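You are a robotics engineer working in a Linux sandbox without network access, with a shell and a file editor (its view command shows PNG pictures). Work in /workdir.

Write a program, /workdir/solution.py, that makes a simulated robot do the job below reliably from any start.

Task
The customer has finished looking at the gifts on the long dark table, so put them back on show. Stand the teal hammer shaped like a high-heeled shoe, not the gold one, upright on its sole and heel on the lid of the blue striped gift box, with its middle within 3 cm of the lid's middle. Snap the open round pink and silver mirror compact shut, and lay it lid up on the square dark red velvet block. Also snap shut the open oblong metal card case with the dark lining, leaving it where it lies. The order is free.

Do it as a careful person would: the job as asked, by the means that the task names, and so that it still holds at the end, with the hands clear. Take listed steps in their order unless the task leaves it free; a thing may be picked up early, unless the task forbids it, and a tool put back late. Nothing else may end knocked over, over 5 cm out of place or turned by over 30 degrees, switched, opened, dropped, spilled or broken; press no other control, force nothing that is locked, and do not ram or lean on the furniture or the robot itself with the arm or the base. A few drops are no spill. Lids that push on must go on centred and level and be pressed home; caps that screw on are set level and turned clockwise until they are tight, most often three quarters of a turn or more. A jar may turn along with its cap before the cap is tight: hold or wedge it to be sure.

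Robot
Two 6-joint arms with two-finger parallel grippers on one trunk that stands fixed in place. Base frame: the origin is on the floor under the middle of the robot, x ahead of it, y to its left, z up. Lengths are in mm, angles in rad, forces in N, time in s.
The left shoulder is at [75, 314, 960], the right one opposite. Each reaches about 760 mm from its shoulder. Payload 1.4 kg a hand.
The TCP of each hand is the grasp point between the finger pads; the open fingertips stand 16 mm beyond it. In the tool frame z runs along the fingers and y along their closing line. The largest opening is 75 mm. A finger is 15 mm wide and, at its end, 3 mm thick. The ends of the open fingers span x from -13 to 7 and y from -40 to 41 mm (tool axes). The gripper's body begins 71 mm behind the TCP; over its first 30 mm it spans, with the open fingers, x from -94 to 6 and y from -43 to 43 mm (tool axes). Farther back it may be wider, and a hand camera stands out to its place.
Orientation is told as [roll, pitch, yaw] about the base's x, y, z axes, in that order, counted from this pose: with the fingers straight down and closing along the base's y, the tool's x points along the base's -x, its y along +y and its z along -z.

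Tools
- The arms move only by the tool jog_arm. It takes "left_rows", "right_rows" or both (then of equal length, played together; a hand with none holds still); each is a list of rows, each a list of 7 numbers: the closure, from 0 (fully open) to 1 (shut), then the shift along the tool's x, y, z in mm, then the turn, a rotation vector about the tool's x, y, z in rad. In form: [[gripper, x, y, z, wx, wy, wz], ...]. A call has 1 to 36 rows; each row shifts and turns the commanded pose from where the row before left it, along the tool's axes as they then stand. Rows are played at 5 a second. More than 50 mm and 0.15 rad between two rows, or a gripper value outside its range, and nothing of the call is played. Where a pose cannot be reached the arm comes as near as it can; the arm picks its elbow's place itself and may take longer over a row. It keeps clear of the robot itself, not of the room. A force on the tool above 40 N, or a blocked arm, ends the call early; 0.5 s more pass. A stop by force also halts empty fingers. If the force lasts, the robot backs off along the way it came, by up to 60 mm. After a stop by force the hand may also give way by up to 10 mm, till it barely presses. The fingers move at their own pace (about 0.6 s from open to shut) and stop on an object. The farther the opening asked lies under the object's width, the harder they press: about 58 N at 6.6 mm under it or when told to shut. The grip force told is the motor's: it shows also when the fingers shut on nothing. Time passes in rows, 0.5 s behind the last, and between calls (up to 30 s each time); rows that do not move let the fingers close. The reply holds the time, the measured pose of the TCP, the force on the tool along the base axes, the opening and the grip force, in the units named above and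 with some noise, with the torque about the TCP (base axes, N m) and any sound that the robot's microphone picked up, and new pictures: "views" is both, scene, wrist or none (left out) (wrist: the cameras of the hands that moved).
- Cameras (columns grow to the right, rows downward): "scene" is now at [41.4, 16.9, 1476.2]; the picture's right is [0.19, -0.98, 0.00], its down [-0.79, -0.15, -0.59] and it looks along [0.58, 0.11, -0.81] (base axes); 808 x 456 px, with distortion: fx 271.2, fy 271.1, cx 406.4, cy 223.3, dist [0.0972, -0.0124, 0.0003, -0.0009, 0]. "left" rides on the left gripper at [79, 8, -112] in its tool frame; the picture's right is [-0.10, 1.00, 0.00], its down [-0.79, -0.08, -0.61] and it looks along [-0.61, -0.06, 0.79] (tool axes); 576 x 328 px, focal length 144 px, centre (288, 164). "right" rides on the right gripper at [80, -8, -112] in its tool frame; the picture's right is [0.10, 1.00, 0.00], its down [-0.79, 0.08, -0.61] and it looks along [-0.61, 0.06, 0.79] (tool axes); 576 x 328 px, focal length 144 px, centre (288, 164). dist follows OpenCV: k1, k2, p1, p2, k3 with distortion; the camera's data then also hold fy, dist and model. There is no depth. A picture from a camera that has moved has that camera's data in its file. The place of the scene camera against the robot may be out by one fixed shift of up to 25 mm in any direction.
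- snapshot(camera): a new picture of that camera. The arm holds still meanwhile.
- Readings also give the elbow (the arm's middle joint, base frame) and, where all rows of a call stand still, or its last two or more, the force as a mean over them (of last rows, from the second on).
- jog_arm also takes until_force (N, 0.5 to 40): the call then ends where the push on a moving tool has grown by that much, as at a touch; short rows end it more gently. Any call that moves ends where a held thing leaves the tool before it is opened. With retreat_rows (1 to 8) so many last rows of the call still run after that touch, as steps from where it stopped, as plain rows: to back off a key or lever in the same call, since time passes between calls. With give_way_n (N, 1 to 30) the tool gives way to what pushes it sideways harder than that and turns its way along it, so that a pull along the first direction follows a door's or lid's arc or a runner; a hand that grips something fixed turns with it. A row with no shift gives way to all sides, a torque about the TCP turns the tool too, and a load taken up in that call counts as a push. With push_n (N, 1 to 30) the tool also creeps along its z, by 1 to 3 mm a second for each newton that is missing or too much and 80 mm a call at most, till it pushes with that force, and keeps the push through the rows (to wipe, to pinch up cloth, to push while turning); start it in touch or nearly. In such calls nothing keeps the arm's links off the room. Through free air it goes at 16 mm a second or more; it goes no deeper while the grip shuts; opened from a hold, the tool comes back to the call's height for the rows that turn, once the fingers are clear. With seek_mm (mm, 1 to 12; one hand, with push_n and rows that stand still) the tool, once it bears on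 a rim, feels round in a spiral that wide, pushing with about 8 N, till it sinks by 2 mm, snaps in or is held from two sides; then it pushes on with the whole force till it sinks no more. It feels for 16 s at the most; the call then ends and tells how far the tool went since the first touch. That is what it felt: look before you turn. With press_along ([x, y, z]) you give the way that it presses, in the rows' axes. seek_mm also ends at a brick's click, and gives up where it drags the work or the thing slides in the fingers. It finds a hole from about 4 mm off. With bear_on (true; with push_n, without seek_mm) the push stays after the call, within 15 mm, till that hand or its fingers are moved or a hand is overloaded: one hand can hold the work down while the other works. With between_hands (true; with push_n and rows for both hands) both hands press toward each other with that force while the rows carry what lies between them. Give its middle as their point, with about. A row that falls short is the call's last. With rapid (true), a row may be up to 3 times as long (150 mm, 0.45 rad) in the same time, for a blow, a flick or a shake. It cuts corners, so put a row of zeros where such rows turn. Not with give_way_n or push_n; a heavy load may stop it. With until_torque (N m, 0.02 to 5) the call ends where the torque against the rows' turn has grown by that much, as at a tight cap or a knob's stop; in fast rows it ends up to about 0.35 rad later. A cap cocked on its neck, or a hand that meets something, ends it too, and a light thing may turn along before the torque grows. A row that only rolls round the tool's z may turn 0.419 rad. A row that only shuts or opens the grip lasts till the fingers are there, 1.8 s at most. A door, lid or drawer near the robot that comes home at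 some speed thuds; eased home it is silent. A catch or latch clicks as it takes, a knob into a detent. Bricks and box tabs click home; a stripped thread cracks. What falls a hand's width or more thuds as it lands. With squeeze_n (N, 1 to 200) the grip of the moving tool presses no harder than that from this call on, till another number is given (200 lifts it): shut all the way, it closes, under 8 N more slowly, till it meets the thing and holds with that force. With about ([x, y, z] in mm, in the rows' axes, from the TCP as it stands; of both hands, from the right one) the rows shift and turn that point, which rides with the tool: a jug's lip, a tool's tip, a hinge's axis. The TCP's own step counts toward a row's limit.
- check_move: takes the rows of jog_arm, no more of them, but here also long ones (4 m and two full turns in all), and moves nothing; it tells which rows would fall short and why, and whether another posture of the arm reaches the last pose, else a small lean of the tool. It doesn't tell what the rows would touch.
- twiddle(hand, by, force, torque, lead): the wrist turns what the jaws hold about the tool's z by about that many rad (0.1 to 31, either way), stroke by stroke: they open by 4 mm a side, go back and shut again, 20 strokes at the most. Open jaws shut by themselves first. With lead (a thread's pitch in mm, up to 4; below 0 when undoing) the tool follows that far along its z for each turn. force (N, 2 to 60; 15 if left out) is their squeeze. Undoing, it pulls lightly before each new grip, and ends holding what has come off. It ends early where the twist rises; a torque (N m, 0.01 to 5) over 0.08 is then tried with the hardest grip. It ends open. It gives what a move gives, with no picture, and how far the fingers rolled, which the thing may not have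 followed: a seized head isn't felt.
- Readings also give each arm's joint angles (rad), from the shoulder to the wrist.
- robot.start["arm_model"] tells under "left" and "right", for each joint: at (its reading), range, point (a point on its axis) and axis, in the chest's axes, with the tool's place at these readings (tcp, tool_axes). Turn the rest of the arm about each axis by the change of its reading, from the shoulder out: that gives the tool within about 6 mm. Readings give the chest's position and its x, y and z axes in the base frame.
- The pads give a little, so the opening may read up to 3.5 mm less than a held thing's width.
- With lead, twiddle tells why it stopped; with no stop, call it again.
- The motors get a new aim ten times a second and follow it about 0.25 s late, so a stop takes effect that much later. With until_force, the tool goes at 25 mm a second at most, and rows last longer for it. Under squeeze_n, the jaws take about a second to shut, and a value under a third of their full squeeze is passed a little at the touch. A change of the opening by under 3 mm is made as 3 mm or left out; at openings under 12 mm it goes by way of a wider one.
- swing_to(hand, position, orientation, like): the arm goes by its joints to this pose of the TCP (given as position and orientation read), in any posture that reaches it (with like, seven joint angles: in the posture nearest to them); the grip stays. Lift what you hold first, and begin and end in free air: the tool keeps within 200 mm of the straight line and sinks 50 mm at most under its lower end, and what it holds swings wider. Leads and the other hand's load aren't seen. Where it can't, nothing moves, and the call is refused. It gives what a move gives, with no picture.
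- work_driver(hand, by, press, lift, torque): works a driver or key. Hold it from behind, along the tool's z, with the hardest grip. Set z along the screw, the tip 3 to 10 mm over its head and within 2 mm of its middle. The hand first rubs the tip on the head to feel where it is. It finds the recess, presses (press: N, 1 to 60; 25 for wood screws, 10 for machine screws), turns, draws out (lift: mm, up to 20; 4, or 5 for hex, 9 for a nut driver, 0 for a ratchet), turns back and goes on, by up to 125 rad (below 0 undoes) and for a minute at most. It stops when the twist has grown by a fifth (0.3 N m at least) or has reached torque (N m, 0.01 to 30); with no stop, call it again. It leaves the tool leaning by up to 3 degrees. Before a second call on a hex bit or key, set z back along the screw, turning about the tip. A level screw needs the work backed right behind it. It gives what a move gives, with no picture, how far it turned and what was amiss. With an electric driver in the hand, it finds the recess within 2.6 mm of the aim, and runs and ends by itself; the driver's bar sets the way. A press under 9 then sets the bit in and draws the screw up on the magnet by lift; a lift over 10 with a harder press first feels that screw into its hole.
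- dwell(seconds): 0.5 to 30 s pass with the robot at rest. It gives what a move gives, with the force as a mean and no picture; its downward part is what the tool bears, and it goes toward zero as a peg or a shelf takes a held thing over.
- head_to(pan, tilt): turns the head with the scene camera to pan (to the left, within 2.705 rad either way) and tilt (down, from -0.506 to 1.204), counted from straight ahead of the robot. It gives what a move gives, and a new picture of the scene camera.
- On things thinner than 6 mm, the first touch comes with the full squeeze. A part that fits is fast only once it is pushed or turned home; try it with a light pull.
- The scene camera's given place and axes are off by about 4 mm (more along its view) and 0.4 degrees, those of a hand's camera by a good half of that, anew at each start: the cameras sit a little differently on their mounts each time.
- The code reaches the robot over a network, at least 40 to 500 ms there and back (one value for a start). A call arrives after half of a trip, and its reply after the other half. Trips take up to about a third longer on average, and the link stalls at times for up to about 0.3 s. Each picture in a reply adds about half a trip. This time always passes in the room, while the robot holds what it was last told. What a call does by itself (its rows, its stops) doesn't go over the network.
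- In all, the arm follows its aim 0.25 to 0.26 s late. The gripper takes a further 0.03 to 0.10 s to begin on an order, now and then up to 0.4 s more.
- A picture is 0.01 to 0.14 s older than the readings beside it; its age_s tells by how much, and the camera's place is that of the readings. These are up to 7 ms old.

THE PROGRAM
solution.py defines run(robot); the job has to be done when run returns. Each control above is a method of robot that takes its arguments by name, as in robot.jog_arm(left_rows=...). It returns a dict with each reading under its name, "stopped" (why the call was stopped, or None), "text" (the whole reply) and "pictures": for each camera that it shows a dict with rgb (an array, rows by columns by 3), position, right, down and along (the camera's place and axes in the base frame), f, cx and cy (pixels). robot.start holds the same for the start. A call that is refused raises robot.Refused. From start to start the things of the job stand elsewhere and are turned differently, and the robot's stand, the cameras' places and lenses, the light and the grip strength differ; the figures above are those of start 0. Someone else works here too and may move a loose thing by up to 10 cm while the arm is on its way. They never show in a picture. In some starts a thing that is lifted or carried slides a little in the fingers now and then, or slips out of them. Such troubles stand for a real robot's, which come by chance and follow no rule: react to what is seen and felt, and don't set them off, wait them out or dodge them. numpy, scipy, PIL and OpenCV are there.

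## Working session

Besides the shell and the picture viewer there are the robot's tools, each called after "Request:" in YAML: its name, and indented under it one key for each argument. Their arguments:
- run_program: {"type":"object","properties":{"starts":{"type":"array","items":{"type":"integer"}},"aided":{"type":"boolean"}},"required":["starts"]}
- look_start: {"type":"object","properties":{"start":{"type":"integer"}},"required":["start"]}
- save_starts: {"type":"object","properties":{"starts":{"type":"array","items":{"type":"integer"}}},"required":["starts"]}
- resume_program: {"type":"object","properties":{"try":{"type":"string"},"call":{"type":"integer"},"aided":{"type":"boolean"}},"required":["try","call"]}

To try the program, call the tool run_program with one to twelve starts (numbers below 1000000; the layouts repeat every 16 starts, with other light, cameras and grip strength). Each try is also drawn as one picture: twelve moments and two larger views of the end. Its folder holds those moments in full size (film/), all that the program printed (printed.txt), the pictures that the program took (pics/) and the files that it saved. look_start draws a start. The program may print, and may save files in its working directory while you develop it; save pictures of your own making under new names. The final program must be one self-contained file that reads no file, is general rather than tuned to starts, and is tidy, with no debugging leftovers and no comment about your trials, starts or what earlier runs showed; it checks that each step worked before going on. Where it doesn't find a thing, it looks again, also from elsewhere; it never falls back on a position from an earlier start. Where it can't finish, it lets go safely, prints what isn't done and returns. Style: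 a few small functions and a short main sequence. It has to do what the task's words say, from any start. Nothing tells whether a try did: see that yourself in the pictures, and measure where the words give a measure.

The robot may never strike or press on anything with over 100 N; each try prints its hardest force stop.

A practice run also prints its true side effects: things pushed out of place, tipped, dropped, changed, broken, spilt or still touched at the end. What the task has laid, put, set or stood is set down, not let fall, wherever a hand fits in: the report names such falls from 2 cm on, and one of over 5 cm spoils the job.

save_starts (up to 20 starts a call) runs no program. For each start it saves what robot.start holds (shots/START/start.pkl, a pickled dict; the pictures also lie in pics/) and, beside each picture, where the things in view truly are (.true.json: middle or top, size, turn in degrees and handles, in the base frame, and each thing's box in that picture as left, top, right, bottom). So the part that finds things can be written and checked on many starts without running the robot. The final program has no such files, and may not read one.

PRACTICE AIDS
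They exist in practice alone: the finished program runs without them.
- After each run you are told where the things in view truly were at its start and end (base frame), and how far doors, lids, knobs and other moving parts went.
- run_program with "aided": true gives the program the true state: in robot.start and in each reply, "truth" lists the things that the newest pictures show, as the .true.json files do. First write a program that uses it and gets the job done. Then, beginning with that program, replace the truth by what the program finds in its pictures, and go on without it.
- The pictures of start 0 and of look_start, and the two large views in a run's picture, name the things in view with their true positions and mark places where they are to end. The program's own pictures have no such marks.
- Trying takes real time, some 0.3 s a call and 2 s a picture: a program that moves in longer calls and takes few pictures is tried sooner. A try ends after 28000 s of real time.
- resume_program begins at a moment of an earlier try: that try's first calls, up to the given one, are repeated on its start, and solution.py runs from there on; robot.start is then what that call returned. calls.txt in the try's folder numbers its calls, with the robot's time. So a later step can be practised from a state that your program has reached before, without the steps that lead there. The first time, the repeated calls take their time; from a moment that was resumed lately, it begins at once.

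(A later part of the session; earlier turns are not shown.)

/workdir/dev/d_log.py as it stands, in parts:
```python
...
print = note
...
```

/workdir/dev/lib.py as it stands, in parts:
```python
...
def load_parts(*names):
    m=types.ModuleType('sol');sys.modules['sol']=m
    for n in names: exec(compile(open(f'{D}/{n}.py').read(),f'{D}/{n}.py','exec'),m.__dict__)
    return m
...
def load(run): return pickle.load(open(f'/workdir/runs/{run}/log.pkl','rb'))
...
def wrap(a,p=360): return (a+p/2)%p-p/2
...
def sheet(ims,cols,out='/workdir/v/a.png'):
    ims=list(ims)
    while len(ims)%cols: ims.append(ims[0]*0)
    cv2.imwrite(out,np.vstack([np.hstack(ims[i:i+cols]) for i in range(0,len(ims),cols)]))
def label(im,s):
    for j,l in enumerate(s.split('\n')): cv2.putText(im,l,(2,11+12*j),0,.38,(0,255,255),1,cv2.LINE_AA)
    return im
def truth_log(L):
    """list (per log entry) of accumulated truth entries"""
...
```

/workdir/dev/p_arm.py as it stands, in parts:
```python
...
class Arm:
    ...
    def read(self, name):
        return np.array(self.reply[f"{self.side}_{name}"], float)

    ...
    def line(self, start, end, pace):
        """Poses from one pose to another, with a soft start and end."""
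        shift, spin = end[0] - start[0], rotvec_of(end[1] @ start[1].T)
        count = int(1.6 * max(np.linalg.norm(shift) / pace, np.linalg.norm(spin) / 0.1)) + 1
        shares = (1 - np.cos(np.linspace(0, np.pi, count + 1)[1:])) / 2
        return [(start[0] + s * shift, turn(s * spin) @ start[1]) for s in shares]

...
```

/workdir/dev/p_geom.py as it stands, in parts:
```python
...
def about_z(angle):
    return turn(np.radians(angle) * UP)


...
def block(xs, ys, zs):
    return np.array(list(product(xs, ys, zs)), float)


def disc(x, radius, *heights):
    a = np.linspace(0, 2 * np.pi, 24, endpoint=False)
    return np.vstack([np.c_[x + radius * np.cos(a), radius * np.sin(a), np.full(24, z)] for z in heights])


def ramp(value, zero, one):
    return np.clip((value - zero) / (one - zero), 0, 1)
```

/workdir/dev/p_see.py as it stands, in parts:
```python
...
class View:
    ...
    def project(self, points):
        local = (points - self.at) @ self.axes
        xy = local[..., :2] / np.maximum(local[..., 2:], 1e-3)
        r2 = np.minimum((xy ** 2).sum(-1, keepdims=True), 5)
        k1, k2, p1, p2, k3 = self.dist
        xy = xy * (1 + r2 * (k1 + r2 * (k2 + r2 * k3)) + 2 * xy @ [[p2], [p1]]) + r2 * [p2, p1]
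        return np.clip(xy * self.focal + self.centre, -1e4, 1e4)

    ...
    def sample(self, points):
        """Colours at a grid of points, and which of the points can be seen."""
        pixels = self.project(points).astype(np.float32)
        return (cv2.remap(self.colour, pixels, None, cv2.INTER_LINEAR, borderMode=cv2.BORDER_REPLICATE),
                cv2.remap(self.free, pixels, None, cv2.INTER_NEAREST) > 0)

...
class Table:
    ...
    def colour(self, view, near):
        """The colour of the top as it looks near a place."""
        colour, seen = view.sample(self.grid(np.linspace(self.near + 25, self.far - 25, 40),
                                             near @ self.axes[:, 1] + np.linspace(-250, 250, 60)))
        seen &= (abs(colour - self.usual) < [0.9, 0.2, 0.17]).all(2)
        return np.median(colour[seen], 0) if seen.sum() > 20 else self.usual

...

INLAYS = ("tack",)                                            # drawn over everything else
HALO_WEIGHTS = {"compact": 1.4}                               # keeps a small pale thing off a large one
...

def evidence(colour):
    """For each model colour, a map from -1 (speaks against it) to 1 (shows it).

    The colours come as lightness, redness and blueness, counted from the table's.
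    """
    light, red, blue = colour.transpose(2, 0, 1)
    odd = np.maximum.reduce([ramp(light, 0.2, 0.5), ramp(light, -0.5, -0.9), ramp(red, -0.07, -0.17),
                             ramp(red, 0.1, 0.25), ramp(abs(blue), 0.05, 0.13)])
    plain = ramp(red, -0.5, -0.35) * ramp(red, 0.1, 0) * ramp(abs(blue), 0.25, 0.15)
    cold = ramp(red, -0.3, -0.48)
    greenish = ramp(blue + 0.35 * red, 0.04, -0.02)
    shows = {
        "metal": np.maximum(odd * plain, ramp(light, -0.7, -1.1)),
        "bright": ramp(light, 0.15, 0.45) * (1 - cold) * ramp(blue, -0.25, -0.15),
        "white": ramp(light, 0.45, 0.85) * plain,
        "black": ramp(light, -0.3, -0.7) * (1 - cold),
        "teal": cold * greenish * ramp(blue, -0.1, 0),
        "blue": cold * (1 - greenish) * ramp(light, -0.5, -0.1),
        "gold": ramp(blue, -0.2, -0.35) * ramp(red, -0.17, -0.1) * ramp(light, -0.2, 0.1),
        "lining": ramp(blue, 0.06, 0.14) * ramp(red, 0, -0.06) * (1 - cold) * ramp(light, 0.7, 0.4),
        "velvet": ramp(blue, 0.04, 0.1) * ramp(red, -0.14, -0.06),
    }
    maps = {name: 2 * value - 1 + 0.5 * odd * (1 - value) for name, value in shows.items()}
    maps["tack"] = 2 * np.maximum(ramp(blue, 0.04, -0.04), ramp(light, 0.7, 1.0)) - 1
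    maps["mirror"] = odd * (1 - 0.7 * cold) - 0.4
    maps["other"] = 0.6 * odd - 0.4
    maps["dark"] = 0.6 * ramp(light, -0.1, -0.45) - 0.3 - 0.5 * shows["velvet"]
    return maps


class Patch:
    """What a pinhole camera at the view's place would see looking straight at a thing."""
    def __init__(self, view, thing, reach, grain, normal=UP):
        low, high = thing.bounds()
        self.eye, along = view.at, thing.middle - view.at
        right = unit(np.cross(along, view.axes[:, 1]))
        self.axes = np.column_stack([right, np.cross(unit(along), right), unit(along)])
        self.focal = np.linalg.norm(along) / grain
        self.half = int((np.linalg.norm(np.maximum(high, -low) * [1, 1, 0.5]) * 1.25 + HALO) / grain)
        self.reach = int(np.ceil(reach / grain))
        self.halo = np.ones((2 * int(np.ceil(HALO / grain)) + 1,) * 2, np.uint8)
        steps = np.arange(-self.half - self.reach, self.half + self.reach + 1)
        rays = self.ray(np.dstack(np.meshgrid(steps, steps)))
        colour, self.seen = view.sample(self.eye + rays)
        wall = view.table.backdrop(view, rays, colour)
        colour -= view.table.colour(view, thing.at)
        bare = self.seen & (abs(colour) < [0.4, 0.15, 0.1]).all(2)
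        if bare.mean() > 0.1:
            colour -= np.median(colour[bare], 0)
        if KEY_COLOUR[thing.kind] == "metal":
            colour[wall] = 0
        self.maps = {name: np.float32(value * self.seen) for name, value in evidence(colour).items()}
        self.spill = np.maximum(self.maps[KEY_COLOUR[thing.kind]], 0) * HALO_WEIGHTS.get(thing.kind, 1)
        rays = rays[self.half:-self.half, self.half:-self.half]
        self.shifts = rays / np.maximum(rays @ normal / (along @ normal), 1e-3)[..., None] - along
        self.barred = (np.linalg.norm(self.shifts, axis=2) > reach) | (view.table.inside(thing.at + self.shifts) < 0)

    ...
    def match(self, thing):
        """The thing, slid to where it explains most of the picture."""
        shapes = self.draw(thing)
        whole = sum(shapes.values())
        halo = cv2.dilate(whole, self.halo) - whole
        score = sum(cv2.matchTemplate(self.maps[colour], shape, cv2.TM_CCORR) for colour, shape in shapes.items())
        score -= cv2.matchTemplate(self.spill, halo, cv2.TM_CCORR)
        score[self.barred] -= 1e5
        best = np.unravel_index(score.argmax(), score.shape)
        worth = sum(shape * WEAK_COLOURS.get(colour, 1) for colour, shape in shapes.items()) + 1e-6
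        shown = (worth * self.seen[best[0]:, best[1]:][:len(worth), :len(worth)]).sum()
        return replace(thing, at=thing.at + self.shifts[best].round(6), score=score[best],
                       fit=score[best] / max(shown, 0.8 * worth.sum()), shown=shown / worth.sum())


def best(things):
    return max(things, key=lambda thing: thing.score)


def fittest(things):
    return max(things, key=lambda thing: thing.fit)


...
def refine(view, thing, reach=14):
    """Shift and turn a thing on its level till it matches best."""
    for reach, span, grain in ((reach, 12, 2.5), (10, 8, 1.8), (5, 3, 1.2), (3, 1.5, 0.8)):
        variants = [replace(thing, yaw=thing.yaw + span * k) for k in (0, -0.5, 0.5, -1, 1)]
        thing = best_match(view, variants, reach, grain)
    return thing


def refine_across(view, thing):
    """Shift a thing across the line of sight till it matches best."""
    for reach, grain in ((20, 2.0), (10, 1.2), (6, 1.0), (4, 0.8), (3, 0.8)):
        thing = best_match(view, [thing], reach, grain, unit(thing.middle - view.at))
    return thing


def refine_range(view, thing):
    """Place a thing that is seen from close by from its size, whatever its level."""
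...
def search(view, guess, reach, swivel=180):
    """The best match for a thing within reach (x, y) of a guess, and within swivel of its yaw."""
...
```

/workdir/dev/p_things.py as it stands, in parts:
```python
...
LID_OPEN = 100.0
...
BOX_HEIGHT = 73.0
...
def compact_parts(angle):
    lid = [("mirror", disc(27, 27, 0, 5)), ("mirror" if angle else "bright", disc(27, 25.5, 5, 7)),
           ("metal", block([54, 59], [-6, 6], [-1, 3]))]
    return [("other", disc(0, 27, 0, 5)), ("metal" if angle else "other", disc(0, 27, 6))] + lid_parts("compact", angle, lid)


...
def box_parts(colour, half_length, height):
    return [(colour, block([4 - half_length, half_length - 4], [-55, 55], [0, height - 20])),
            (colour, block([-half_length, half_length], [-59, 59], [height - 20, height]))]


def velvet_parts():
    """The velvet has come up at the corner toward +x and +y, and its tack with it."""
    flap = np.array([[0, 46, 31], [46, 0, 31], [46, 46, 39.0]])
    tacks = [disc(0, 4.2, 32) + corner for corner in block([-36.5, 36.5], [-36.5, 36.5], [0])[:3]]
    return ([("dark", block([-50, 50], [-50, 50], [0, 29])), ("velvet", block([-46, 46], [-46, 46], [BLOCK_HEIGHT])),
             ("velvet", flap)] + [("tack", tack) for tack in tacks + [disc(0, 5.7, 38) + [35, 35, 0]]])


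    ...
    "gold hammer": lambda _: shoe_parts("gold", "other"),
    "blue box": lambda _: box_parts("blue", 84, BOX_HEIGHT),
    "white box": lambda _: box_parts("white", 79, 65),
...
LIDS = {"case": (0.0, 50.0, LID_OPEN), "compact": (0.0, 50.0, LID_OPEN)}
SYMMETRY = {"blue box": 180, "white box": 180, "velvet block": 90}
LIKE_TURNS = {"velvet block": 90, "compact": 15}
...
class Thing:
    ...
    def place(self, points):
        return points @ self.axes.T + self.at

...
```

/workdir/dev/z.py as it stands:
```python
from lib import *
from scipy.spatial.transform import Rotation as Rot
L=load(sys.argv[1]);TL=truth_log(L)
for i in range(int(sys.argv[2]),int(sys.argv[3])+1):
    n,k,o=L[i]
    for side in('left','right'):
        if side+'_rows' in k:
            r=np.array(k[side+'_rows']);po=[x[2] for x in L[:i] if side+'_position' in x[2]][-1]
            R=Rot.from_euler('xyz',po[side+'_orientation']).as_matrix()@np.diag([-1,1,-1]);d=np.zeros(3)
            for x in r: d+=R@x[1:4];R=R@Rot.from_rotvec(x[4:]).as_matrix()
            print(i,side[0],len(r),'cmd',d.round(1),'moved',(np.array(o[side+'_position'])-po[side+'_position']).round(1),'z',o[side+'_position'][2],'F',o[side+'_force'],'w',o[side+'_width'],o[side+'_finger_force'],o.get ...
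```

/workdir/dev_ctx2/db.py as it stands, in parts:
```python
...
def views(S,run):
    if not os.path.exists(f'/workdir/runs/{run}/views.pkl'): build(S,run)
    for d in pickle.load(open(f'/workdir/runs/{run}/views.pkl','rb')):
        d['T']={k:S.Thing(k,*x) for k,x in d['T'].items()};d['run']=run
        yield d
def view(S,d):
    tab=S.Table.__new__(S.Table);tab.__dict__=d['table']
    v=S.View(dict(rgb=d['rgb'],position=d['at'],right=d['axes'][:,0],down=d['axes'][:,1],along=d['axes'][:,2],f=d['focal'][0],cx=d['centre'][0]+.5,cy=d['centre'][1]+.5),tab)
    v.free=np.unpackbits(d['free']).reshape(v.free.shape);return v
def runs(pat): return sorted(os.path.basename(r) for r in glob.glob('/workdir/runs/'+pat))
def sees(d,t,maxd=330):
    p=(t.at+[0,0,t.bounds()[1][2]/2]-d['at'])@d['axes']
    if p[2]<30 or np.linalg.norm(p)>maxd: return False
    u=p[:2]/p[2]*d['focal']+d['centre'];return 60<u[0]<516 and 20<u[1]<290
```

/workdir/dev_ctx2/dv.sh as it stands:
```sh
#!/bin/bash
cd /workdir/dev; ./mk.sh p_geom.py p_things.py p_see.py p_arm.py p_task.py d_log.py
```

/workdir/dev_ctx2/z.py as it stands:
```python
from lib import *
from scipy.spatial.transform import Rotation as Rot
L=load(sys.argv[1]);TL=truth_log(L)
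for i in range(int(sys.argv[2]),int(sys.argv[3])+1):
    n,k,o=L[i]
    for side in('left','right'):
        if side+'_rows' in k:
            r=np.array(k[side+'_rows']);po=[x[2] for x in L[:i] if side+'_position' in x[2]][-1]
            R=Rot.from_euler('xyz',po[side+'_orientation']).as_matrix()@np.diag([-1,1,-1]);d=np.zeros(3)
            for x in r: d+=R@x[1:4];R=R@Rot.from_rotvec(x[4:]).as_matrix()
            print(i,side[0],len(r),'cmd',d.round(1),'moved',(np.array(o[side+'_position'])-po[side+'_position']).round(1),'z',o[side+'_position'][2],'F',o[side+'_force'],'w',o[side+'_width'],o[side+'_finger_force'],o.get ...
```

View /workdir/v/a.png

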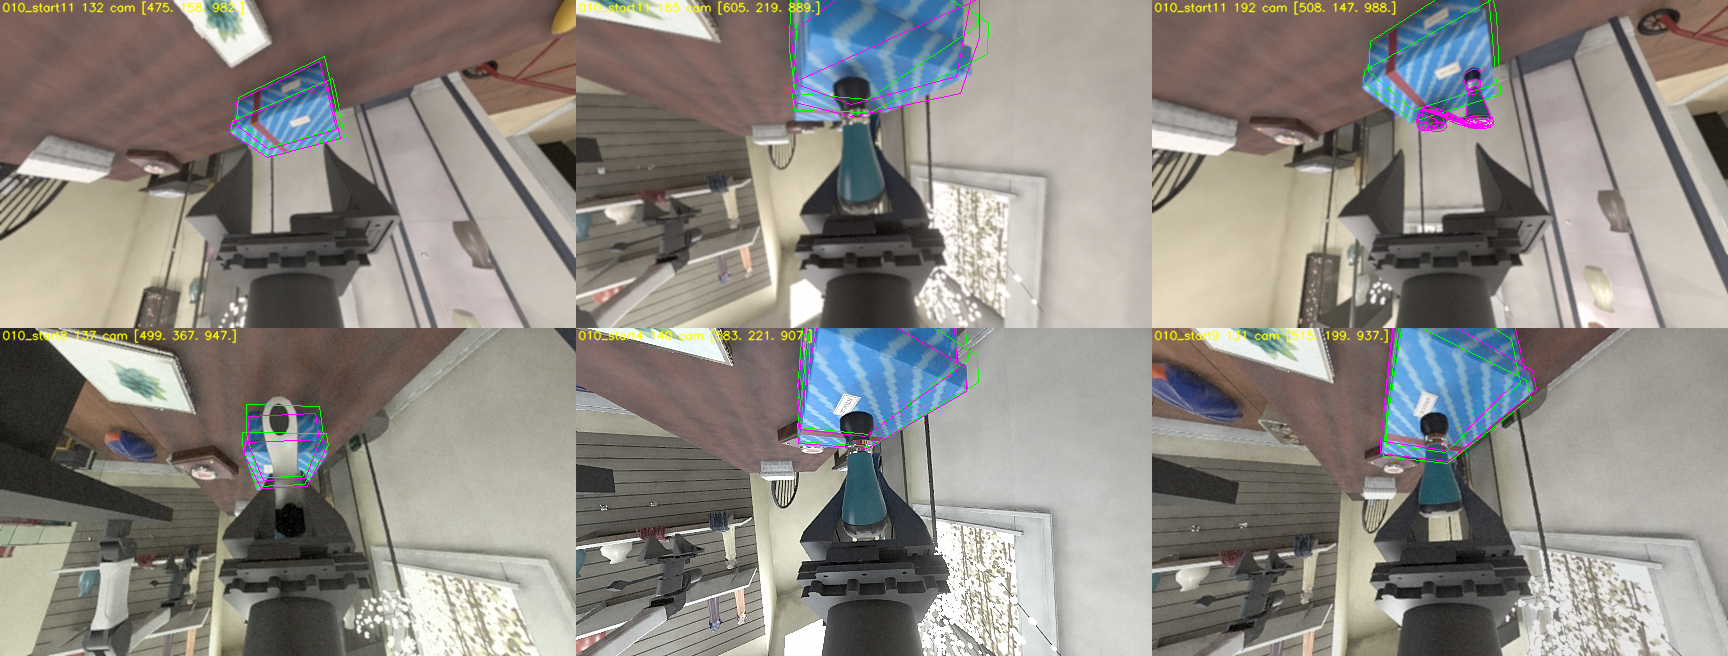

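```bash
cd /workdir/dev; cat > sl.py <<'E'
import db;from lib import *
S=load_parts('p_geom','p_things')
for r in [x for p in sys.argv[1:] for x in db.runs(p)]:
    if not os.path.exists(f'../runs/{r}/log.pkl'): continue
    L=load(r);TL=truth_log(L)
    for i,(n,k,o) in enumerate(L):
        if 'left the tool' in str(o.get('stopped')):
            side='left' if 'left_rows' in k else 'right'
            j=i-1
            while L[j-1][2][side+'_width']<56 and L[j-1][2][side+'_finger_force']>5: j-=1
            P=np.array([x[2][side+'_position'] for x in L[j:i+1]]);w=L[j][2][side+'_width']
            name='shoe hammer' if w<40 else 'mirror compact'
            e=[(t['centre'],t.get('yaw')) for t in TL[min(i+4,len(L)-1)] if t['name']==name][0]
            print(r,i,name,'rise %.0f side %.0f t %.1f'%(P[-1,2]-P[0,2],np.linalg.norm((P[-1]-P[0])[:2]),o['time']-L[j][2]['time']),'rows',len(k[side+'_rows']),o['stopped'][:18],'tcp',P[-1].round(),'->',e)
E
python3 sl.py '00[4-9]*' '010*'; cut -c1-130 ../runs/010_start10/trace.txt | sed -n '/spot box/,$p'; cut -c1-130 ../runs/010_start3/trace.txt | sed -n '/spot box/,$p'
```

```text
008_start3 227 mirror compact rise 37 side 7 t 2.3 rows 5 stopped in row 5 ( tcp [ 446. -359.  809.] -> ([448.0, -360.0, 763.0], -109.0)
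008_start3 266 shoe hammer rise 147 side 9 t 8.0 rows 24 stopped in row 5 ( tcp [666. 120. 958.] -> ([695.0, 133.0, 798.0], -8.0)
009_start4 124 shoe hammer rise 132 side 7 t 7.2 rows 15 stopped in row 5 ( tcp [667. 258. 949.] -> ([946.0, 511.0, 22.0], 69.0)
009_start7 88 mirror compact rise 32 side 14 t 3.5 rows 2 stopped in row 2 ( tcp [416.   7. 815.] -> ([415.0, 4.0, 763.0], -127.0)
009_start7 164 shoe hammer rise 38 side 1 t 2.1 rows 6 stopped in row 6 ( tcp [560. 472. 844.] -> ([585.0, 472.0, 798.0], 0.0)
010_start10 131 shoe hammer rise 136 side 205 t 13.8 rows 36 stopped in row 34  tcp [594.  38. 948.] -> ([618.0, 26.0, 871.0], -51.0)
010_start3 264 shoe hammer rise 43 side 8 t 4.9 rows 2 stopped in row 2 ( tcp [666. 118. 846.] -> ([690.0, 124.0, 798.0], 0.0)
111 spot box blue box (596 5 760) yaw -90 lid 0 fit 0.74 shown 0.96 rise -10.7
114 spot hammer teal hammer (574 240 760) yaw 1 lid 0 fit 0.72 shown 1.00 rise -3.4
114 plan [541. 240. 805.] h1 t36 [582.  30. 878.] h-60 t36
118 check hammer [ 2.8 -3.   4.2]
121 check hammer [ 2.4 -2.4  4.4]
123 check hammer [ 2.3 -2.   5.2]
125 picked 29.0
129 plan [543. 237. 830.] h1 t36
131   ! stopped in row 34 (left hand): the held thing left the tool; the commanded pose is now the measured one
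132   ! row 6 (row 6: the arm can't take that pose from this posture; short by 4.0 mm and 0.0 rad)
133 TROUBLE it slipped out of the fingers
136 spot hammer teal hammer (627 16 833) yaw -51 lid 0 fit 0.50 shown 1.00 rise -6.4
136 plan [606.  42. 878.] h-51 t42 [583.  30. 878.] h-59 t42
140 check hammer [-3.  -4.2  2.8]
144 check hammer [-3.4 -7.2  7.6]
150 check hammer [-3.6 -6.9  7.5]
153 picked 28.8
165 spot box blue box (595 1 760) yaw -82 lid 0 fit 0.75 shown 0.78 rise -16.8
180 touch 5.7 [ 3.5 -3.8  7.1] w 27.0
187 spot hammer teal hammer (612 0 833) yaw -59 lid 0 fit 0.51 shown 1.00 rise -6.1
241 spot box blue box (644 -67 760) yaw -90 lid 0 fit 0.74 shown 1.00 rise 0.5
245 spot hammer teal hammer (691 123 760) yaw -0 lid 0 fit 0.64 shown 1.00 rise 6.0
245 plan [658. 123. 805.] h-0 t60 [630. -41. 878.] h-60 t60
249 check hammer [ 0.8 -3.1  3. ]
251 check hammer [ 0.9 -3.8  4.9]
254 check hammer [ 0.4 -3.2  5.6]
260 picked 28.3
264   ! stopped in row 2 (left hand): the held thing left the tool; the commanded pose is now the measured one
266 TROUBLE it slipped out of the fingers
271 spot hammer teal hammer (692 125 760) yaw -1 lid 0 fit 0.72 shown 1.00 rise 3.8
271 plan [659. 125. 805.] h-1 t60 [630. -41. 878.] h-60 t60
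275 check hammer [ 0.6 -2.9  2.3]
277 check hammer [ 0.3 -3.   2.4]
283 check hammer [ 0.1 -2.9  3.2]
289 picked 27.7
293 plan [632. 122. 830.] h-1 t60
298 spot box blue box (651 -75 760) yaw -92 lid 0 fit 0.70 shown 0.66 rise 3.8
308 touch 3.8 [ 4.8 -2.6  4.6] w 27.7
319 spot hammer teal hammer (652 -67 833) yaw -63 lid 0 fit 0.53 shown 1.00 rise 1.0
```

```bash
cd /workdir/dev; python3 - <<'E'
import db;from lib import *
S=load_parts('p_geom','p_things','p_see','p_arm')
ims=[]
for run in db.runs('008*')+db.runs('010*'):
  N=pickle.load(open(f'../runs/{run}/notes.pkl','rb'));ns=[n for n in N if n[2] in('box','blue box') and n[3]]
  if not ns: continue
  n=ns[0]
  for d in db.views(S,run):
    if d['i']==n[0]:
        v=db.view(S,d);t=S.refine_range(v,S.refine(v,d['T']['blue box'],25))
        X,Y=np.meshgrid(np.arange(-100,100,.7),np.arange(-75,75,.7));P=t.place(np.dstack([X,Y,X*0+73]))
        im=cv2.remap(v.rgb,v.project(P).astype(np.float32),None,cv2.INTER_CUBIC)[...,::-1].copy()
        for x in range(-80,81,20): cv2.line(im,(int((x+100)/.7),205),(int((x+100)/.7),214),(0,255,255))
        for y in range(-60,61,20): cv2.line(im,(0,int((y+75)/.7)),(8,int((y+75)/.7)),(0,255,255))
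        ims.append(label(im,f"{run} {t.yaw:.0f}"))
sheet(ims,6)
E
```

```text
(no output)
```

View /workdir/v/a.png

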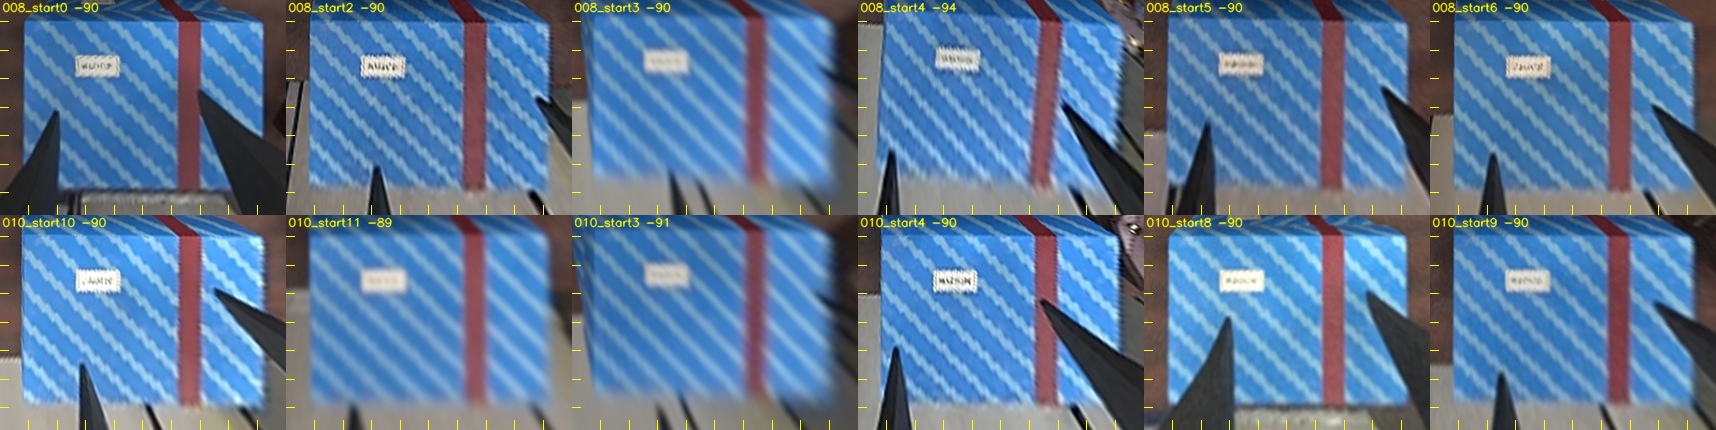

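```bash
cd /workdir/dev; cat > cs.py <<'E'
import db;from lib import *
S=load_parts('p_geom','p_things','p_see','p_arm')
R={}
def col(v,t,P):
    p=S.Patch(v,t,3,.8);c,seen=v.sample(t.place(P));c=c-v.table.colour(v,t.at);return c[seen]
for run in db.runs('008*')+db.runs('009*')+db.runs('010*'):
  N={n[0]:n for n in pickle.load(open(f'../runs/{run}/notes.pkl','rb'))};cnt={}
  for d in db.views(S,run):
    if d['i'] not in N: continue
    n=N[d['i']];name=n[2]
    if name not in('compact','box','blue box'): continue
    t=d['T']['compact' if name=='compact' else 'blue box'];key=(name,t.lid>0);cnt[key]=cnt.get(key,0)+1
    if cnt[key]>3 or t.at[2] not in(760,790): continue
    v=db.view(S,d);f=S.refine(v,t,25)
    if f.fit<.5: continue
    g=lambda xs,ys,z:np.dstack([*np.meshgrid(np.arange(*xs),np.arange(*ys)),np.full((ys[1]-ys[0],xs[1]-xs[0]),z)]).astype(float)
    if name=='compact':
        if t.lid==0: R.setdefault('rose',[]).append((run,np.median(col(v,f,g((-7,7),(-7,7),14)),0)));R.setdefault('ring',[]).append((run,np.median(col(v,f,g((17,22),(-7,7),14)),0)))
        elif t.lid>90: R.setdefault('mirror',[]).append((run,np.median(col(v,f,g((-7,7),(-7,7),6)),0)))
    elif cnt[key]==1:
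        f=S.refine_range(v,f)
        R.setdefault('ribbon',[]).append((run,np.median(col(v,f,g((29,36),(-50,0),73)),0)));R.setdefault('label',[]).append((run,np.median(col(v,f,g((-42,-20),(-33,-25),73)),0)))
for k,v in R.items():
    a=np.array([x[1] for x in v]);print(k,len(a));print(np.nanpercentile(a,[0,10,50,90,100],axis=0).T.round(2))
E
python3 cs.py 2>&1 | tail -30
```

```text
mirror 18
[[-1.17 -1.12 -0.42  1.18  1.26]
 [-0.25 -0.25 -0.23 -0.21 -0.2 ]
 [-0.    0.02  0.04  0.06  0.07]]
rose 44
[[ 0.69  0.74  0.78  0.84  0.91]
 [-0.05  0.05  0.11  0.14  0.15]
 [ 0.08  0.1   0.14  0.15  0.16]]
ring 44
[[ 0.93  1.    1.06  1.12  1.15]
 [-0.25 -0.2  -0.17 -0.15 -0.12]
 [ 0.03  0.05  0.06  0.06  0.07]]
ribbon 16
[[0.08 0.15 0.26 0.41 0.44]
 [0.08 0.15 0.27 0.38 0.41]
 [0.13 0.14 0.15 0.27 0.29]]
label 16
[[ 0.92  0.93  0.99  1.03  1.04]
 [-0.25 -0.24 -0.22 -0.21 -0.2 ]
 [-0.    0.01  0.03  0.06  0.07]]
```

```bash
cd /workdir/dev; python3 - <<'E'
s=open('p_things.py').read()
s=s.replace('''           ("metal", block([54, 59], [-6, 6], [-1, 3]))]
''','''           ("metal", block([54, 59], [-6, 6], [-1, 3]))] + [("rose", disc(27, 9, 7.5))] * (angle < LID_OPEN)
''')
s=s.replace('''def velvet_parts():''','''def gift_box_parts():
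    return box_parts("blue", 84, BOX_HEIGHT) + [("ribbon", block([26, 39], [-59, 59], [BOX_HEIGHT])),
                                                ("label", block([-46, -17], [-36, -22], [BOX_HEIGHT]))]


def velvet_parts():''')
s=s.replace('''lambda _: box_parts("blue", 84, BOX_HEIGHT),''','''lambda _: gift_box_parts(),''')
s=s.replace('''SYMMETRY = {"blue box": 180, "white box"''','''SYMMETRY = {"white box"''')
open('p_things.py','w').write(s)
s=open('p_see.py').read()
a=s.index('INLAYS = ');b=s.index('def evidence')
s=s[:a]+'''INLAYS = ("tack", "ribbon", "label")        # drawn over the rest of a model
WEIGHTS = {"mirror": 0.6, "other": 0.2, "dark": 0.3, "rose": 3, "ribbon": 3, "label": 4}
HALO_WEIGHTS = {"compact": 1.4}             # keeps a small pale thing off a large one


'''+s[b:]
s=s.replace("WEAK_COLOURS.get","WEIGHTS.get")
s=s.replace('''    maps["mirror"] = odd''','''    maps["rose"] = WEIGHTS["rose"] * (2 * ramp(red, -0.16, -0.04) * ramp(light, 0.25, 0.5) - 1)
    maps["ribbon"] = WEIGHTS["ribbon"] * maps["velvet"]
    maps["label"] = WEIGHTS["label"] * maps["white"]
    maps["mirror"] = odd''')
open('p_see.py','w').write(s)
E
cat > t10.py <<'E'
# lid states
import db;from lib import *
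S=load_parts('p_geom','p_things','p_see','p_arm')
for run in [x for p in sys.argv[1:] for x in db.runs(p)]:
  N={n[0]:n for n in pickle.load(open(f'../runs/{run}/notes.pkl','rb'))};cnt={}
  for d in db.views(S,run):
    if d['i'] not in N or N[d['i']][2]!='compact': continue
    t=d['T']['compact'];key=(t.lid,t.at[2]);cnt[key]=cnt.get(key,0)+1
    if cnt[key]>2 or not db.sees(d,t): continue
    v=db.view(S,d);F=[S.search(v,S.replace(t,lid=l,at=np.r_[t.at[:2],760 if t.at[2]<780 else 790]),30) for l in(0,50,100)];b=S.best(F)
    print(run,d['i'],t.lid,t.at[2],'|',*['%d %.2f,'%(f.score,f.fit) for f in F],'->',b.lid,(b.at-t.at)[:2].round(),round(wrap(b.yaw-t.yaw)),'' if abs(b.lid-t.lid)<30 else 'WRONG')
E
cat > t11.py <<'E'
# box from over, with wrong guesses
import db;from lib import *
S=load_parts('p_geom','p_things','p_see','p_arm')
rng=np.random.default_rng(0)
for run in [x for p in sys.argv[1:] for x in db.runs(p)]:
  N={n[0]:n for n in pickle.load(open(f'../runs/{run}/notes.pkl','rb'))};cnt=0
  for d in db.views(S,run):
    if d['i'] not in N or N[d['i']][2] not in('box','blue box') or d['width']>40 or cnt>1: continue
    cnt+=1;t=d['T']['blue box'];v=db.view(S,d);v.at[2]+=N[d['i']][4]['rise']
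    f=S.search(v,S.replace(t,at=t.at+[8,-6,0]),30,30);g=S.refine_range(v,f);h=S.refine_across(v,t)
    e=lambda f:'%s %d %.2f'%((f.at-t.at).round().astype(int),wrap(f.yaw-t.yaw),f.fit)
    o=[S.refine_across(v,S.replace(t,at=t.at+S.about_z(a)@[40,0,0])) for a in range(0,360,45)]
    print(run,d['i'],'cam+%d'%(v.at[2]-833),'search',e(f),'sh %.2f'%f.shown,'| range',e(g),'| across',e(h),'| moved 40:',*['%.2f'%x.fit for x in o])
E
(python3 t10.py '010_start3' '010_start1[01]' '009_start[37]' '008_start[06]' > /tmp/a.txt & python3 t11.py '009*' '010*' '008*' > /tmp/b.txt; wait); cat /tmp/a.txt /tmp/b.txt
```

```text
010_start3 31 100 760.0 | -135 -0.03, 1750 0.54, 3374 0.78, -> 100 [ 3. -3.] -6 
010_start3 47 100 760.0 | 1217 0.31, 1917 0.66, 2566 0.83, -> 100 [3. 0.] 0 
010_start3 70 101 760.0 | 1166 0.28, 1821 0.56, 2789 0.79, -> 100 [ 3. -2.] -3 
010_start3 78 101 760.0 | 1242 0.30, 1854 0.57, 2776 0.80, -> 100 [ 4. -2.] -4 
010_start3 101 88 767.0 | 430 0.11, 1400 0.43, 2168 0.69, -> 100 [ 10. -35.] 177 
010_start3 104 88 767.0 | 832 0.19, 1809 0.54, 2242 0.62, -> 100 [ 10. -36.] 170 
010_start3 122 79 767.0 | 1048 0.25, 2006 0.61, 1918 0.61, -> 50 [  8. -32.] 78 
010_start3 166 0 797.0 | 159 0.06, 322 0.13, 596 0.23, -> 100 [-54.  18.] -105 WRONG
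010_start3 169 0 797.0 | 186 0.07, 236 0.09, 518 0.20, -> 100 [-59.  13.] -106 WRONG
010_start10 35 100 760.0 | -855 -0.20, 1674 0.50, 2941 0.86, -> 100 [3. 7.] -4 
010_start10 52 0 760.0 | 3736 0.91, 2392 0.67, 1747 0.61, -> 0 [5. 8.] 0 
010_start10 59 0 760.0 | 3738 0.90, 2374 0.67, 1767 0.61, -> 0 [5. 7.] 0 
010_start10 104 0 790.0 | 2958 0.80, 2332 0.63, 2158 0.79, -> 0 [9. 1.] 4 
010_start11 37 100 760.0 | 952 0.24, 1752 0.55, 3096 0.86, -> 100 [2. 2.] -4 
010_start11 57 51 760.0 | 1575 0.45, 2921 0.78, 1813 0.62, -> 50 [ 1. -0.] -8 
010_start11 76 0 760.0 | 3207 0.87, 1825 0.49, 1527 0.71, -> 0 [3. 2.] -3 
010_start11 85 0 760.0 | 3222 0.86, 1874 0.50, 1560 0.72, -> 0 [1. 4.] -2 
010_start11 126 0 790.0 | 2444 0.75, 1214 0.31, 1289 0.57, -> 0 [ 4. -4.] 178 
009_start3 35 100 760.0 | -226 -0.05, 1720 0.52, 3354 0.77, -> 100 [ 2. -4.] -3 
009_start3 53 0 760.0 | 3898 0.93, 2276 0.64, 1840 0.63, -> 0 [ 3. -2.] 0 
009_start3 59 0 760.0 | 3871 0.93, 2259 0.63, 1894 0.66, -> 0 [ 3. -4.] -1 
009_start3 102 0 790.0 | 1489 0.55, 519 0.18, 753 0.29, -> 0 [-2. -3.] -18 
009_start7 36 100 760.0 | -1188 -0.28, 1694 0.51, 2823 0.74, -> 100 [-9.  6.] -2 
009_start7 58 0 760.0 | 3891 0.92, 2253 0.64, 1734 0.58, -> 0 [ 4. -0.] 0 
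009_start7 68 0 760.0 | 3534 0.84, 2146 0.60, 1583 0.50, -> 0 [-9.  6.] -2 
009_start7 141 0 790.0 | 2532 0.76, 1772 0.46, 1224 0.55, -> 0 [1. 4.] 2 
008_start0 54 100 760.0 | -1202 -0.28, 1479 0.43, 3588 0.85, -> 100 [1. 1.] 3 
008_start0 70 0 760.0 | 3337 0.74, 2066 0.63, 1478 0.45, -> 0 [0. 2.] 2 
008_start0 76 0 760.0 | 3297 0.74, 1993 0.61, 1262 0.39, -> 0 [ 1. -1.] 1 
008_start0 112 0 790.0 | 2055 0.65, 1034 0.35, 1161 0.41, -> 0 [1. 1.] 171 
008_start0 115 0 790.0 | 1950 0.63, 668 0.26, 1042 0.43, -> 0 [3. 3.] 8 
008_start6 10 100 760.0 | -477 -0.12, 1957 0.63, 3149 0.74, -> 100 [6. 3.] 4 
008_start6 29 50 760.0 | 1322 0.31, 3079 0.89, 1858 0.59, -> 50 [4. 3.] -2 
008_start6 32 50 760.0 | -219 -0.05, 2020 0.59, 1056 0.38, -> 50 [ 7. -1.] 14 
008_start6 50 0 760.0 | 3629 0.87, 2175 0.61, 1716 0.55, -> 0 [5. 4.] 2 
008_start6 56 0 760.0 | 3614 0.86, 2178 0.61, 1727 0.55, -> 0 [5. 3.] 0 
008_start6 92 0 790.0 | 2219 0.69, 1022 0.35, 1239 0.44, -> 0 [ 8. -0.] 78 
008_start6 95 0 790.0 | 3097 0.85, 1823 0.48, 1732 0.69, -> 0 [ 8. -3.] 4 
009_start2 123 cam+104 search [10 -4  0] 0 0.66 sh 0.67 | range [12 -7 -2] 0 0.68 | across [9 1 3] 0 0.60 | moved 40: 0.68 0.53 0.22 0.36 0.43 0.50 0.65 0.65
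009_start3 351 cam+86 search [4 1 0] 0 0.59 sh 0.56 | range [ 5 -3 -2] 0 0.62 | across [4 2 0] 0 0.57 | moved 40: 0.64 0.52 0.35 0.34 0.46 0.61 0.63 0.62
009_start7 193 cam+130 search [ 0 -1  0] 0 0.72 sh 0.81 | range [ 0 -2 -1] 0 0.72 | across [ 0 -1  1] 0 0.71 | moved 40: 0.68 0.55 0.22 0.43 0.62 0.70 0.61 0.60
010_start10 165 cam+93 search [ 1 -7  0] 0 0.61 sh 0.89 | range [  3 -14  -4] 0 0.69 | across [ 0 -2  2] 0 0.55 | moved 40: 0.68 0.21 0.16 0.27 0.45 0.69 0.63 0.62
010_start11 165 cam+56 search [ 15 -58   0] -7 0.55 sh 0.95 | range [  7 -29   7] -3 0.61 | across [-1 -8 12] 0 0.57 | moved 40: 0.59 0.46 0.19 0.26 0.45 0.62 0.59 0.59
010_start11 171 cam+51 search [ 21 -57   0] 15 0.54 sh 0.88 | range [ 15 -28   8] 10 0.60 | across [ 7 -7 13] 0 0.62 | moved 40: 0.62 0.47 0.22 0.16 0.26 0.63 0.60 0.60
010_start3 298 cam+58 search [ 9 -9  0] 0 0.72 sh 0.73 | range [ 6 -6  2] 0 0.70 | across [5 0 4] 0 0.64 | moved 40: 0.72 0.56 0.31 0.29 0.51 0.70 0.71 0.71
010_start4 140 cam+73 search [  2 -12   0] 0 0.74 sh 0.80 | range [ 1 -8  2] 0 0.72 | across [-1 -3  3] 0 0.67 | moved 40: 0.68 0.46 0.37 0.33 0.54 0.72 0.66 0.65
010_start8 137 cam+114 search [  7 -19   0] 3 0.21 sh 0.89 | range [ 2 -8  6] 0 0.26 | across [ 1 -4  8] 0 0.25 | moved 40: 0.24 0.16 0.02 0.05 0.21 0.19 0.12 0.15
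010_start9 131 cam+103 search [-3 10  0] 0 0.72 sh 0.89 | range [-2  6 -3] 0 0.76 | across [-1  4 -5] 0 0.76 | moved 40: 0.67 0.74 0.53 0.51 0.70 0.68 0.61 0.60
```

```bash
cd /workdir/dev; cat > t11.py <<'E'
# box from over, with wrong guesses
import db,time;from lib import *
S=load_parts('p_geom','p_things','p_see','p_arm')
def track(v,t):
    f=S.search(v,t,30,20)
    if f.fit<.55 or np.linalg.norm(f.at-t.at)>30: f=S.fittest([f,S.search(v,t,130,20)])
    out=[]
    for _ in range(4):
        g=S.refine_range(v,f);d=np.linalg.norm(g.at-f.at);f=g;out.append(f)
        if d<4: break
    return out
for run in [x for p in sys.argv[1:] for x in db.runs(p)]:
  N={n[0]:n for n in pickle.load(open(f'../runs/{run}/notes.pkl','rb'))};cnt=0
  for d in db.views(S,run):
    if d['i'] not in N or N[d['i']][2] not in('box','blue box') or d['width']>40 or cnt>0: continue
    cnt+=1;t=d['T']['blue box'];v=db.view(S,d);v.at[2]+=N[d['i']][4]['rise']
    e=lambda f:'%s %d %.2f'%((f.at-t.at).round().astype(int),wrap(f.yaw-t.yaw),f.fit)
    print(run,d['i'],'cam+%d'%(v.at[2]-833),'range',e(S.refine_range(v,t)),'|',*[e(f) for f in track(v,t)])
    print('      ',*[e(track(v,S.replace(t,at=t.at+S.about_z(a)@[80,0,0],yaw=t.yaw+10))[-1]) for a in (20,110,200,290)],sep=' | ',flush=True)
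E
(python3 t11.py '009*' '010_start[39]' > /tmp/a.txt & python3 t11.py '010_start1*' '010_start4'> /tmp/b.txt; wait); cat /tmp/a.txt /tmp/b.txt
```

```text
009_start2 123 cam+104 range [11 -4  0] 0 0.66 | [11 -7 -2] -1 0.68 [11 -7 -2] -1 0.68
       | [11 -6 -1] 0 0.68 | [12 -8 -2] -1 0.68 | [11 -5 -1] -1 0.67 | [11 -6 -1] -1 0.67
009_start3 351 cam+86 range [ 6 -5 -3] 0 0.64 | [ 5 -3 -2] 0 0.62 [ 5 -3 -2] 0 0.63
       | [ 6 -5 -3] 0 0.64 | [ 6 -5 -3] 0 0.64 | [ 5 -3 -2] 0 0.62 | [ 6 -4 -3] 0 0.63
009_start7 193 cam+130 range [ 1 -3 -1] 0 0.73 | [ 1 -2 -1] 0 0.72
       | [ 1 -1  0] 0 0.72 | [ 0 -2 -1] 0 0.72 | [ 0 -2 -1] 0 0.72 | [ 1 -3 -1] 0 0.73
010_start3 298 cam+58 range [ 6 -6  2] -1 0.70 | [ 6 -6  2] -1 0.71 [ 6 -6  2] -1 0.71
       | [ 7 -6  1] 0 0.71 | [ 6 -6  2] -1 0.71 | [ 7 -7  2] 0 0.71 | [ 7 -7  2] -1 0.71
010_start9 131 cam+103 range [-2  5 -3] -1 0.76 | [-2  7 -2] 0 0.75 [-2  7 -2] 0 0.75
       | [-2  6 -3] -1 0.76 | [-2  6 -3] -1 0.76 | [-2  5 -3] -1 0.76 | [-2  6 -3] 0 0.76
010_start10 165 cam+93 range [  3 -14  -4] 0 0.69 | [  2 -13  -4] 0 0.68 [  2 -13  -4] 0 0.69
       | [  3 -14  -4] 0 0.69 | [  3 -14  -4] 0 0.69 | [  3 -14  -4] 0 0.69 | [  3 -14  -4] 0 0.69
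010_start11 165 cam+56 range [-2 -6 12] 1 0.54 | [  6 -24   7] -2 0.61 [  0 -11  10] 0 0.60 [  0 -11  10] 0 0.60
       | [  0 -11  11] 1 0.61 | [  2 -12  10] 1 0.61 | [ -1 -11  11] 1 0.60 | [  1 -12  10] 1 0.62
010_start4 140 cam+73 range [ 1 -8  2] 0 0.72 | [ 1 -7  2] 0 0.71 [ 1 -7  2] 0 0.71
       | [ 0 -7  2] 0 0.71 | [ 0 -7  2] 0 0.71 | [ 1 -9  2] 0 0.72 | [ 1 -8  2] 0 0.73
```

```bash
cd /workdir/dev; python3 z.py 010_start11 166 212 | cut -c1-150; python3 - <<'E'
from lib import *
L=load('010_start11');TL=truth_log(L)
for i in (165,171,182,184,186,192,196,199,203,212): print(i,L[i][2]['left_position'],L[i][2]['left_orientation'],L[i][2]['left_joint angles'],[(t['centre'],t.get('yaw')) for t in TL[i] if t['name']=='shoe hammer'][0])
E
```

```text
166 l 4 cmd [31.8 -3.1  3.7] moved [43.8 -8.7 37.5] z 938.5 F [-11.0, 1.8, 0.5] w 26.5 54.8 
167 l 4 cmd [ -9.6   4.5 -27.1] moved [-13.7   1.9 -42.1] z 896.4 F [9.5, -2.5, 0.1] w 26.5 55.4 
168 l 2 cmd [1.2 2.6 5.8] moved [-1.7  1.2  0.5] z 896.9 F [-6.1, 0.3, -3.6] w 26.5 55.5 
169 l 2 cmd [2.4 1.8 5.4] moved [-2.6  3.2  2.3] z 899.2 F [-14.8, 2.2, -3.1] w 26.5 55.4 
170 l 2 cmd [ 4.2 -0.5  3.8] moved [ 3.9 -0.8 -8.2] z 891.0 F [13.7, -2.2, -2.7] w 26.5 55.2 
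171 l 1 cmd [0. 0. 0.] moved [ 2.7 -0.2  6.4] z 897.4 F [9.5, -2.2, -0.7] w 26.5 55.5 
172 l 2 cmd [-0.6  0.3  7.3] moved [-0.7  1.   0.4] z 897.8 F [-4.2, 0.5, -4.2] w 26.5 54.6 
173 l 2 cmd [ 0.1 -0.5  5.5] moved [-3.3  0.3  1.1] z 898.9 F [-3.1, -0.3, -4.8] w 26.5 54.6 
174 l 2 cmd [ 2.4 -0.7  4. ] moved [ 1.6 -0.4  2.8] z 901.7 F [12.1, -1.4, -1.7] w 26.5 55.5 
175 l 3 cmd [  1.8  -0.6 -11. ] moved [ 4.8 -1.1 -5. ] z 896.7 F [11.3, -1.3, -1.3] w 26.5 55.1 
176 l 2 cmd [-2.1  0.4 -4. ] moved [-1.3  0.   0.1] z 896.8 F [14.9, -2.7, -0.9] w 26.5 54.9 
177 l 2 cmd [ 0. -0. -4.] moved [-0.3 -0.6 -0.7] z 896.1 F [10.7, -3.0, -0.1] w 26.5 55.1 
178 l 2 cmd [-0.  0. -4.] moved [ 0.2  0.  -0.4] z 895.7 F [9.5, -1.5, 0.0] w 26.5 55.7 
179 l 2 cmd [-0.  0. -4.] moved [ 0.6 -0.8  0. ] z 895.7 F [15.0, -2.4, 1.7] w 26.5 54.8 
180 l 2 cmd [-0. -0. -4.] moved [ 1.   0.  -0.2] z 895.5 F [12.2, -0.6, 1.9] w 26.5 55.2 
181 l 2 cmd [-0.  0. -4.] moved [ 0.3  0.2 -0.1] z 895.4 F [8.5, -1.0, 1.7] w 26.5 55.4 
182 l 3 cmd [ 0.  -0.  19.7] moved [-3.9  1.1  6.9] z 902.3 F [-8.9, 0.7, -1.8] w 26.5 54.5 
183 l 2 cmd [0. 0. 0.] moved [ 5.7 -0.8 13.4] z 915.7 F [-5.0, 0.0, -1.0] w 32.5 0.1 
184 l 2 cmd [0. 0. 0.] moved [ 1.3 -0.1  5. ] z 920.7 F [-8.2, 1.1, -1.5] w 54.5 0.0 
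185 l 7 cmd [ 0. -0. 65.] moved [-4.9 -0.6 14.9] z 935.6 F [-4.7, 1.5, -0.1] w 54.5 0.1 
186 l 2 cmd [0. 0. 0.] moved [ 2.9 -0.1 -4.3] z 931.3 F [1.7, -1.4, -3.5] w 75.0 0.0 
187 l 23 cmd [-73.3   3.8  29.4] moved [-71.    6.3  35.5] z 966.8 F [3.4, -1.3, -1.2] w 75.0 0.0 
188 l 2 cmd [-2.3 -2.5 -6.1] moved [-3.4 -1.6 -0.3] z 966.5 F [-2.9, 1.4, -2.5] w 75.0 0.1 
189 l 2 cmd [ 0.9 -0.8 -4.7] moved [ 1.5 -0.5  4.6] z 971.1 F [-6.9, 3.6, -2.5] w 75.0 0.1 
190 l 2 cmd [-0.3 -0.3 -7.3] moved [ 0.2 -0.4 -5.6] z 965.5 F [-7.9, 2.6, -2.3] w 75.0 0.0 
191 l 2 cmd [-0.4 -0.  -3.4] moved [-1.1 -1.2 -4.9] z 960.6 F [-7.0, 3.6, -1.6] w 75.0 0.0 
192 l 1 cmd [0. 0. 0.] moved [0.  0.3 0.3] z 960.9 F [-2.0, 0.0, 0.0] w 75.0 0.0 
193 l 2 cmd [0. 0. 0.] moved [-0.1 -0.2 -0.2] z 960.7 F [-1.8, 0.6, 1.2] w 58.0 0.0 
194 l 23 cmd [ 66.9   5.9 -24.3] moved [ 62.4   3.3 -45.7] z 915.0 F [11.2, -3.4, -2.1] w 58.0 0.2 
195 l 3 cmd [ 4.5  2.6 21.4] moved [ -6.4   4.1 -14.5] z 900.5 F [-9.3, 1.6, -5.2] w 58.0 0.1 
196 l 4 cmd [ 8.7 -1.2 28.8] moved [16.4 -2.1 61.6] z 962.1 F [-0.4, -0.6, -4.4] w 58.0 0.0 
197 l 3 cmd [ -3.8   0.4 -18. ] moved [-0.7  0.1 12.8] z 974.9 F [-11.7, 1.8, -1.1] w 58.0 0.2 
198 l 4 cmd [ -3.3   0.4 -26.9] moved [ -5.9   0.3 -32. ] z 942.9 F [-9.5, 2.5, -0.7] w 58.0 0.1 
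199 l 2 cmd [ 0.8  0.2 -4.5] moved [-11.6   2.6 -54.2] z 888.7 F [-3.6, -0.6, -1.8] w 58.0 0.0 
200 l 7 cmd [ 0. -0. 65.] moved [-2.7 -0.1 18.4] z 907.1 F [-30.1, 4.7, -6.2] w 58.1 0.1 
201 l 2 cmd [0. 0. 0.] moved [ -4.    2.4 -16.6] z 890.5 F [13.1, -1.7, -2.0] w 67.4 0.1 
202 l 25 cmd [-49.   -3.2  77.9] moved [-9.   0.  13.7] z 904.2 F [-23.7, 3.1, -4.1] w 75.0 0.1 
203 l 25 cmd [-40.   -3.2  64.2] moved [ -3.3  -0.2 -11.5] z 892.7 F [-4.1, 1.0, -0.9] w 75.0 0.1 
204 l 24 cmd [-36.7  -3.   75.7] moved [-13.9   4.1 -10.2] z 882.5 F [-18.8, 2.7, -5.6] w 75.0 0.1 
205 l 7 cmd [-0. -0. 65.] moved [ 4.8 -0.4 32.9] z 915.4 F [1.4, -1.4, -2.5] w 75.0 0.0 
206 l 2 cmd [0. 0. 0.] moved [ 4.1 -0.8  5.2] z 920.6 F [1.5, -1.2, -2.8] w 75.0 0.1 
207 l 22 cmd [-31.7  -5.9  47.8] moved [-5.2  0.   4.6] z 925.2 F [0.2, -0.4, -4.9] w 75.0 0.0 
208 l 22 cmd [-26.5  -5.9  43.2] moved [ 2.3 -0.2 26.8] z 952.0 F [0.8, 0.1, -2.0] w 75.0 0.2 
209 l 13 cmd [-28.8  -5.7  16.4] moved [-29.5  -7.3  25.7] z 977.7 F [-8.3, 3.5, -3.2] w 75.0 0.1 
210 l 2 cmd [ 0.6  1.3 -7.4] moved [ -0.3   0.6 -22.2] z 955.5 F [8.5, -4.2, 2.9] w 75.0 0.1 
211 l 2 cmd [0.7 0.7 9.1] moved [ 0.4  0.6 10.5] z 966.0 F [9.0, -3.6, 2.7] w 75.0 0.2 
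212 l 1 cmd [0. 0. 0.] moved [ 0.   0.  -0.1] z 965.9 F [7.8, -2.5, 2.2] w 75.0 0.1 
165 [666.7, 96.4, 901.0] [0.127, -1.064, -1.153] [0.183, 0.986, 0.0, 0.981, 0.283, 0.871, -0.55] ([680.0, 83.0, 877.0], -60.0)
171 [699.1, 93.0, 897.4] [0.113, -1.07, -1.134] [0.178, 1.237, 0.0, 0.511, 0.499, 0.867, -0.541] ([706.0, 77.0, 872.0], -59.0)
182 [698.1, 92.7, 902.3] [0.138, -1.085, -1.163] [0.176, 1.194, 0.0, 0.593, 0.442, 0.859, -0.539] ([708.0, 77.0, 878.0], -60.0)
184 [705.1, 91.8, 920.7] [0.242, -1.109, -1.26] [0.176, 1.194, 0.0, 0.548, 0.44, 0.857, -0.55] ([706.0, 78.0, 871.0], -60.0)
186 [703.1, 91.1, 931.3] [0.185, -1.096, -1.209] [0.178, 1.307, 0.0, 0.262, 0.639, 0.855, -0.546] ([706.0, 78.0, 871.0], -60.0)
192 [629.3, 94.0, 960.9] [0.021, -0.747, -0.368] [0.351, 0.894, 0.0, 0.75, 0.75, 1.58, -0.012] ([706.0, 78.0, 871.0], -60.0)
196 [701.6, 99.1, 962.1] [0.248, -1.108, -1.26] [0.166, 1.272, 0.0, 0.223, 0.688, 0.852, -0.555] ([706.0, 78.0, 871.0], -60.0)
199 [683.4, 102.1, 888.7] [-0.049, -1.007, -0.998] [0.166, 1.265, 0.0, 0.435, 0.654, 0.855, -0.55] ([706.0, 78.0, 871.0], -60.0)
203 [664.4, 104.2, 892.7] [-0.152, -0.944, -0.916] [0.169, 1.244, 0.0, 0.421, 0.782, 0.857, -0.555] ([699.0, 74.0, 871.0], -63.0)
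212 [627.1, 100.8, 965.9] [0.033, -0.743, -0.365] [0.344, 0.873, 0.0, 0.766, 0.759, 1.59, -0.016] ([697.0, 75.0, 871.0], -60.0)
```

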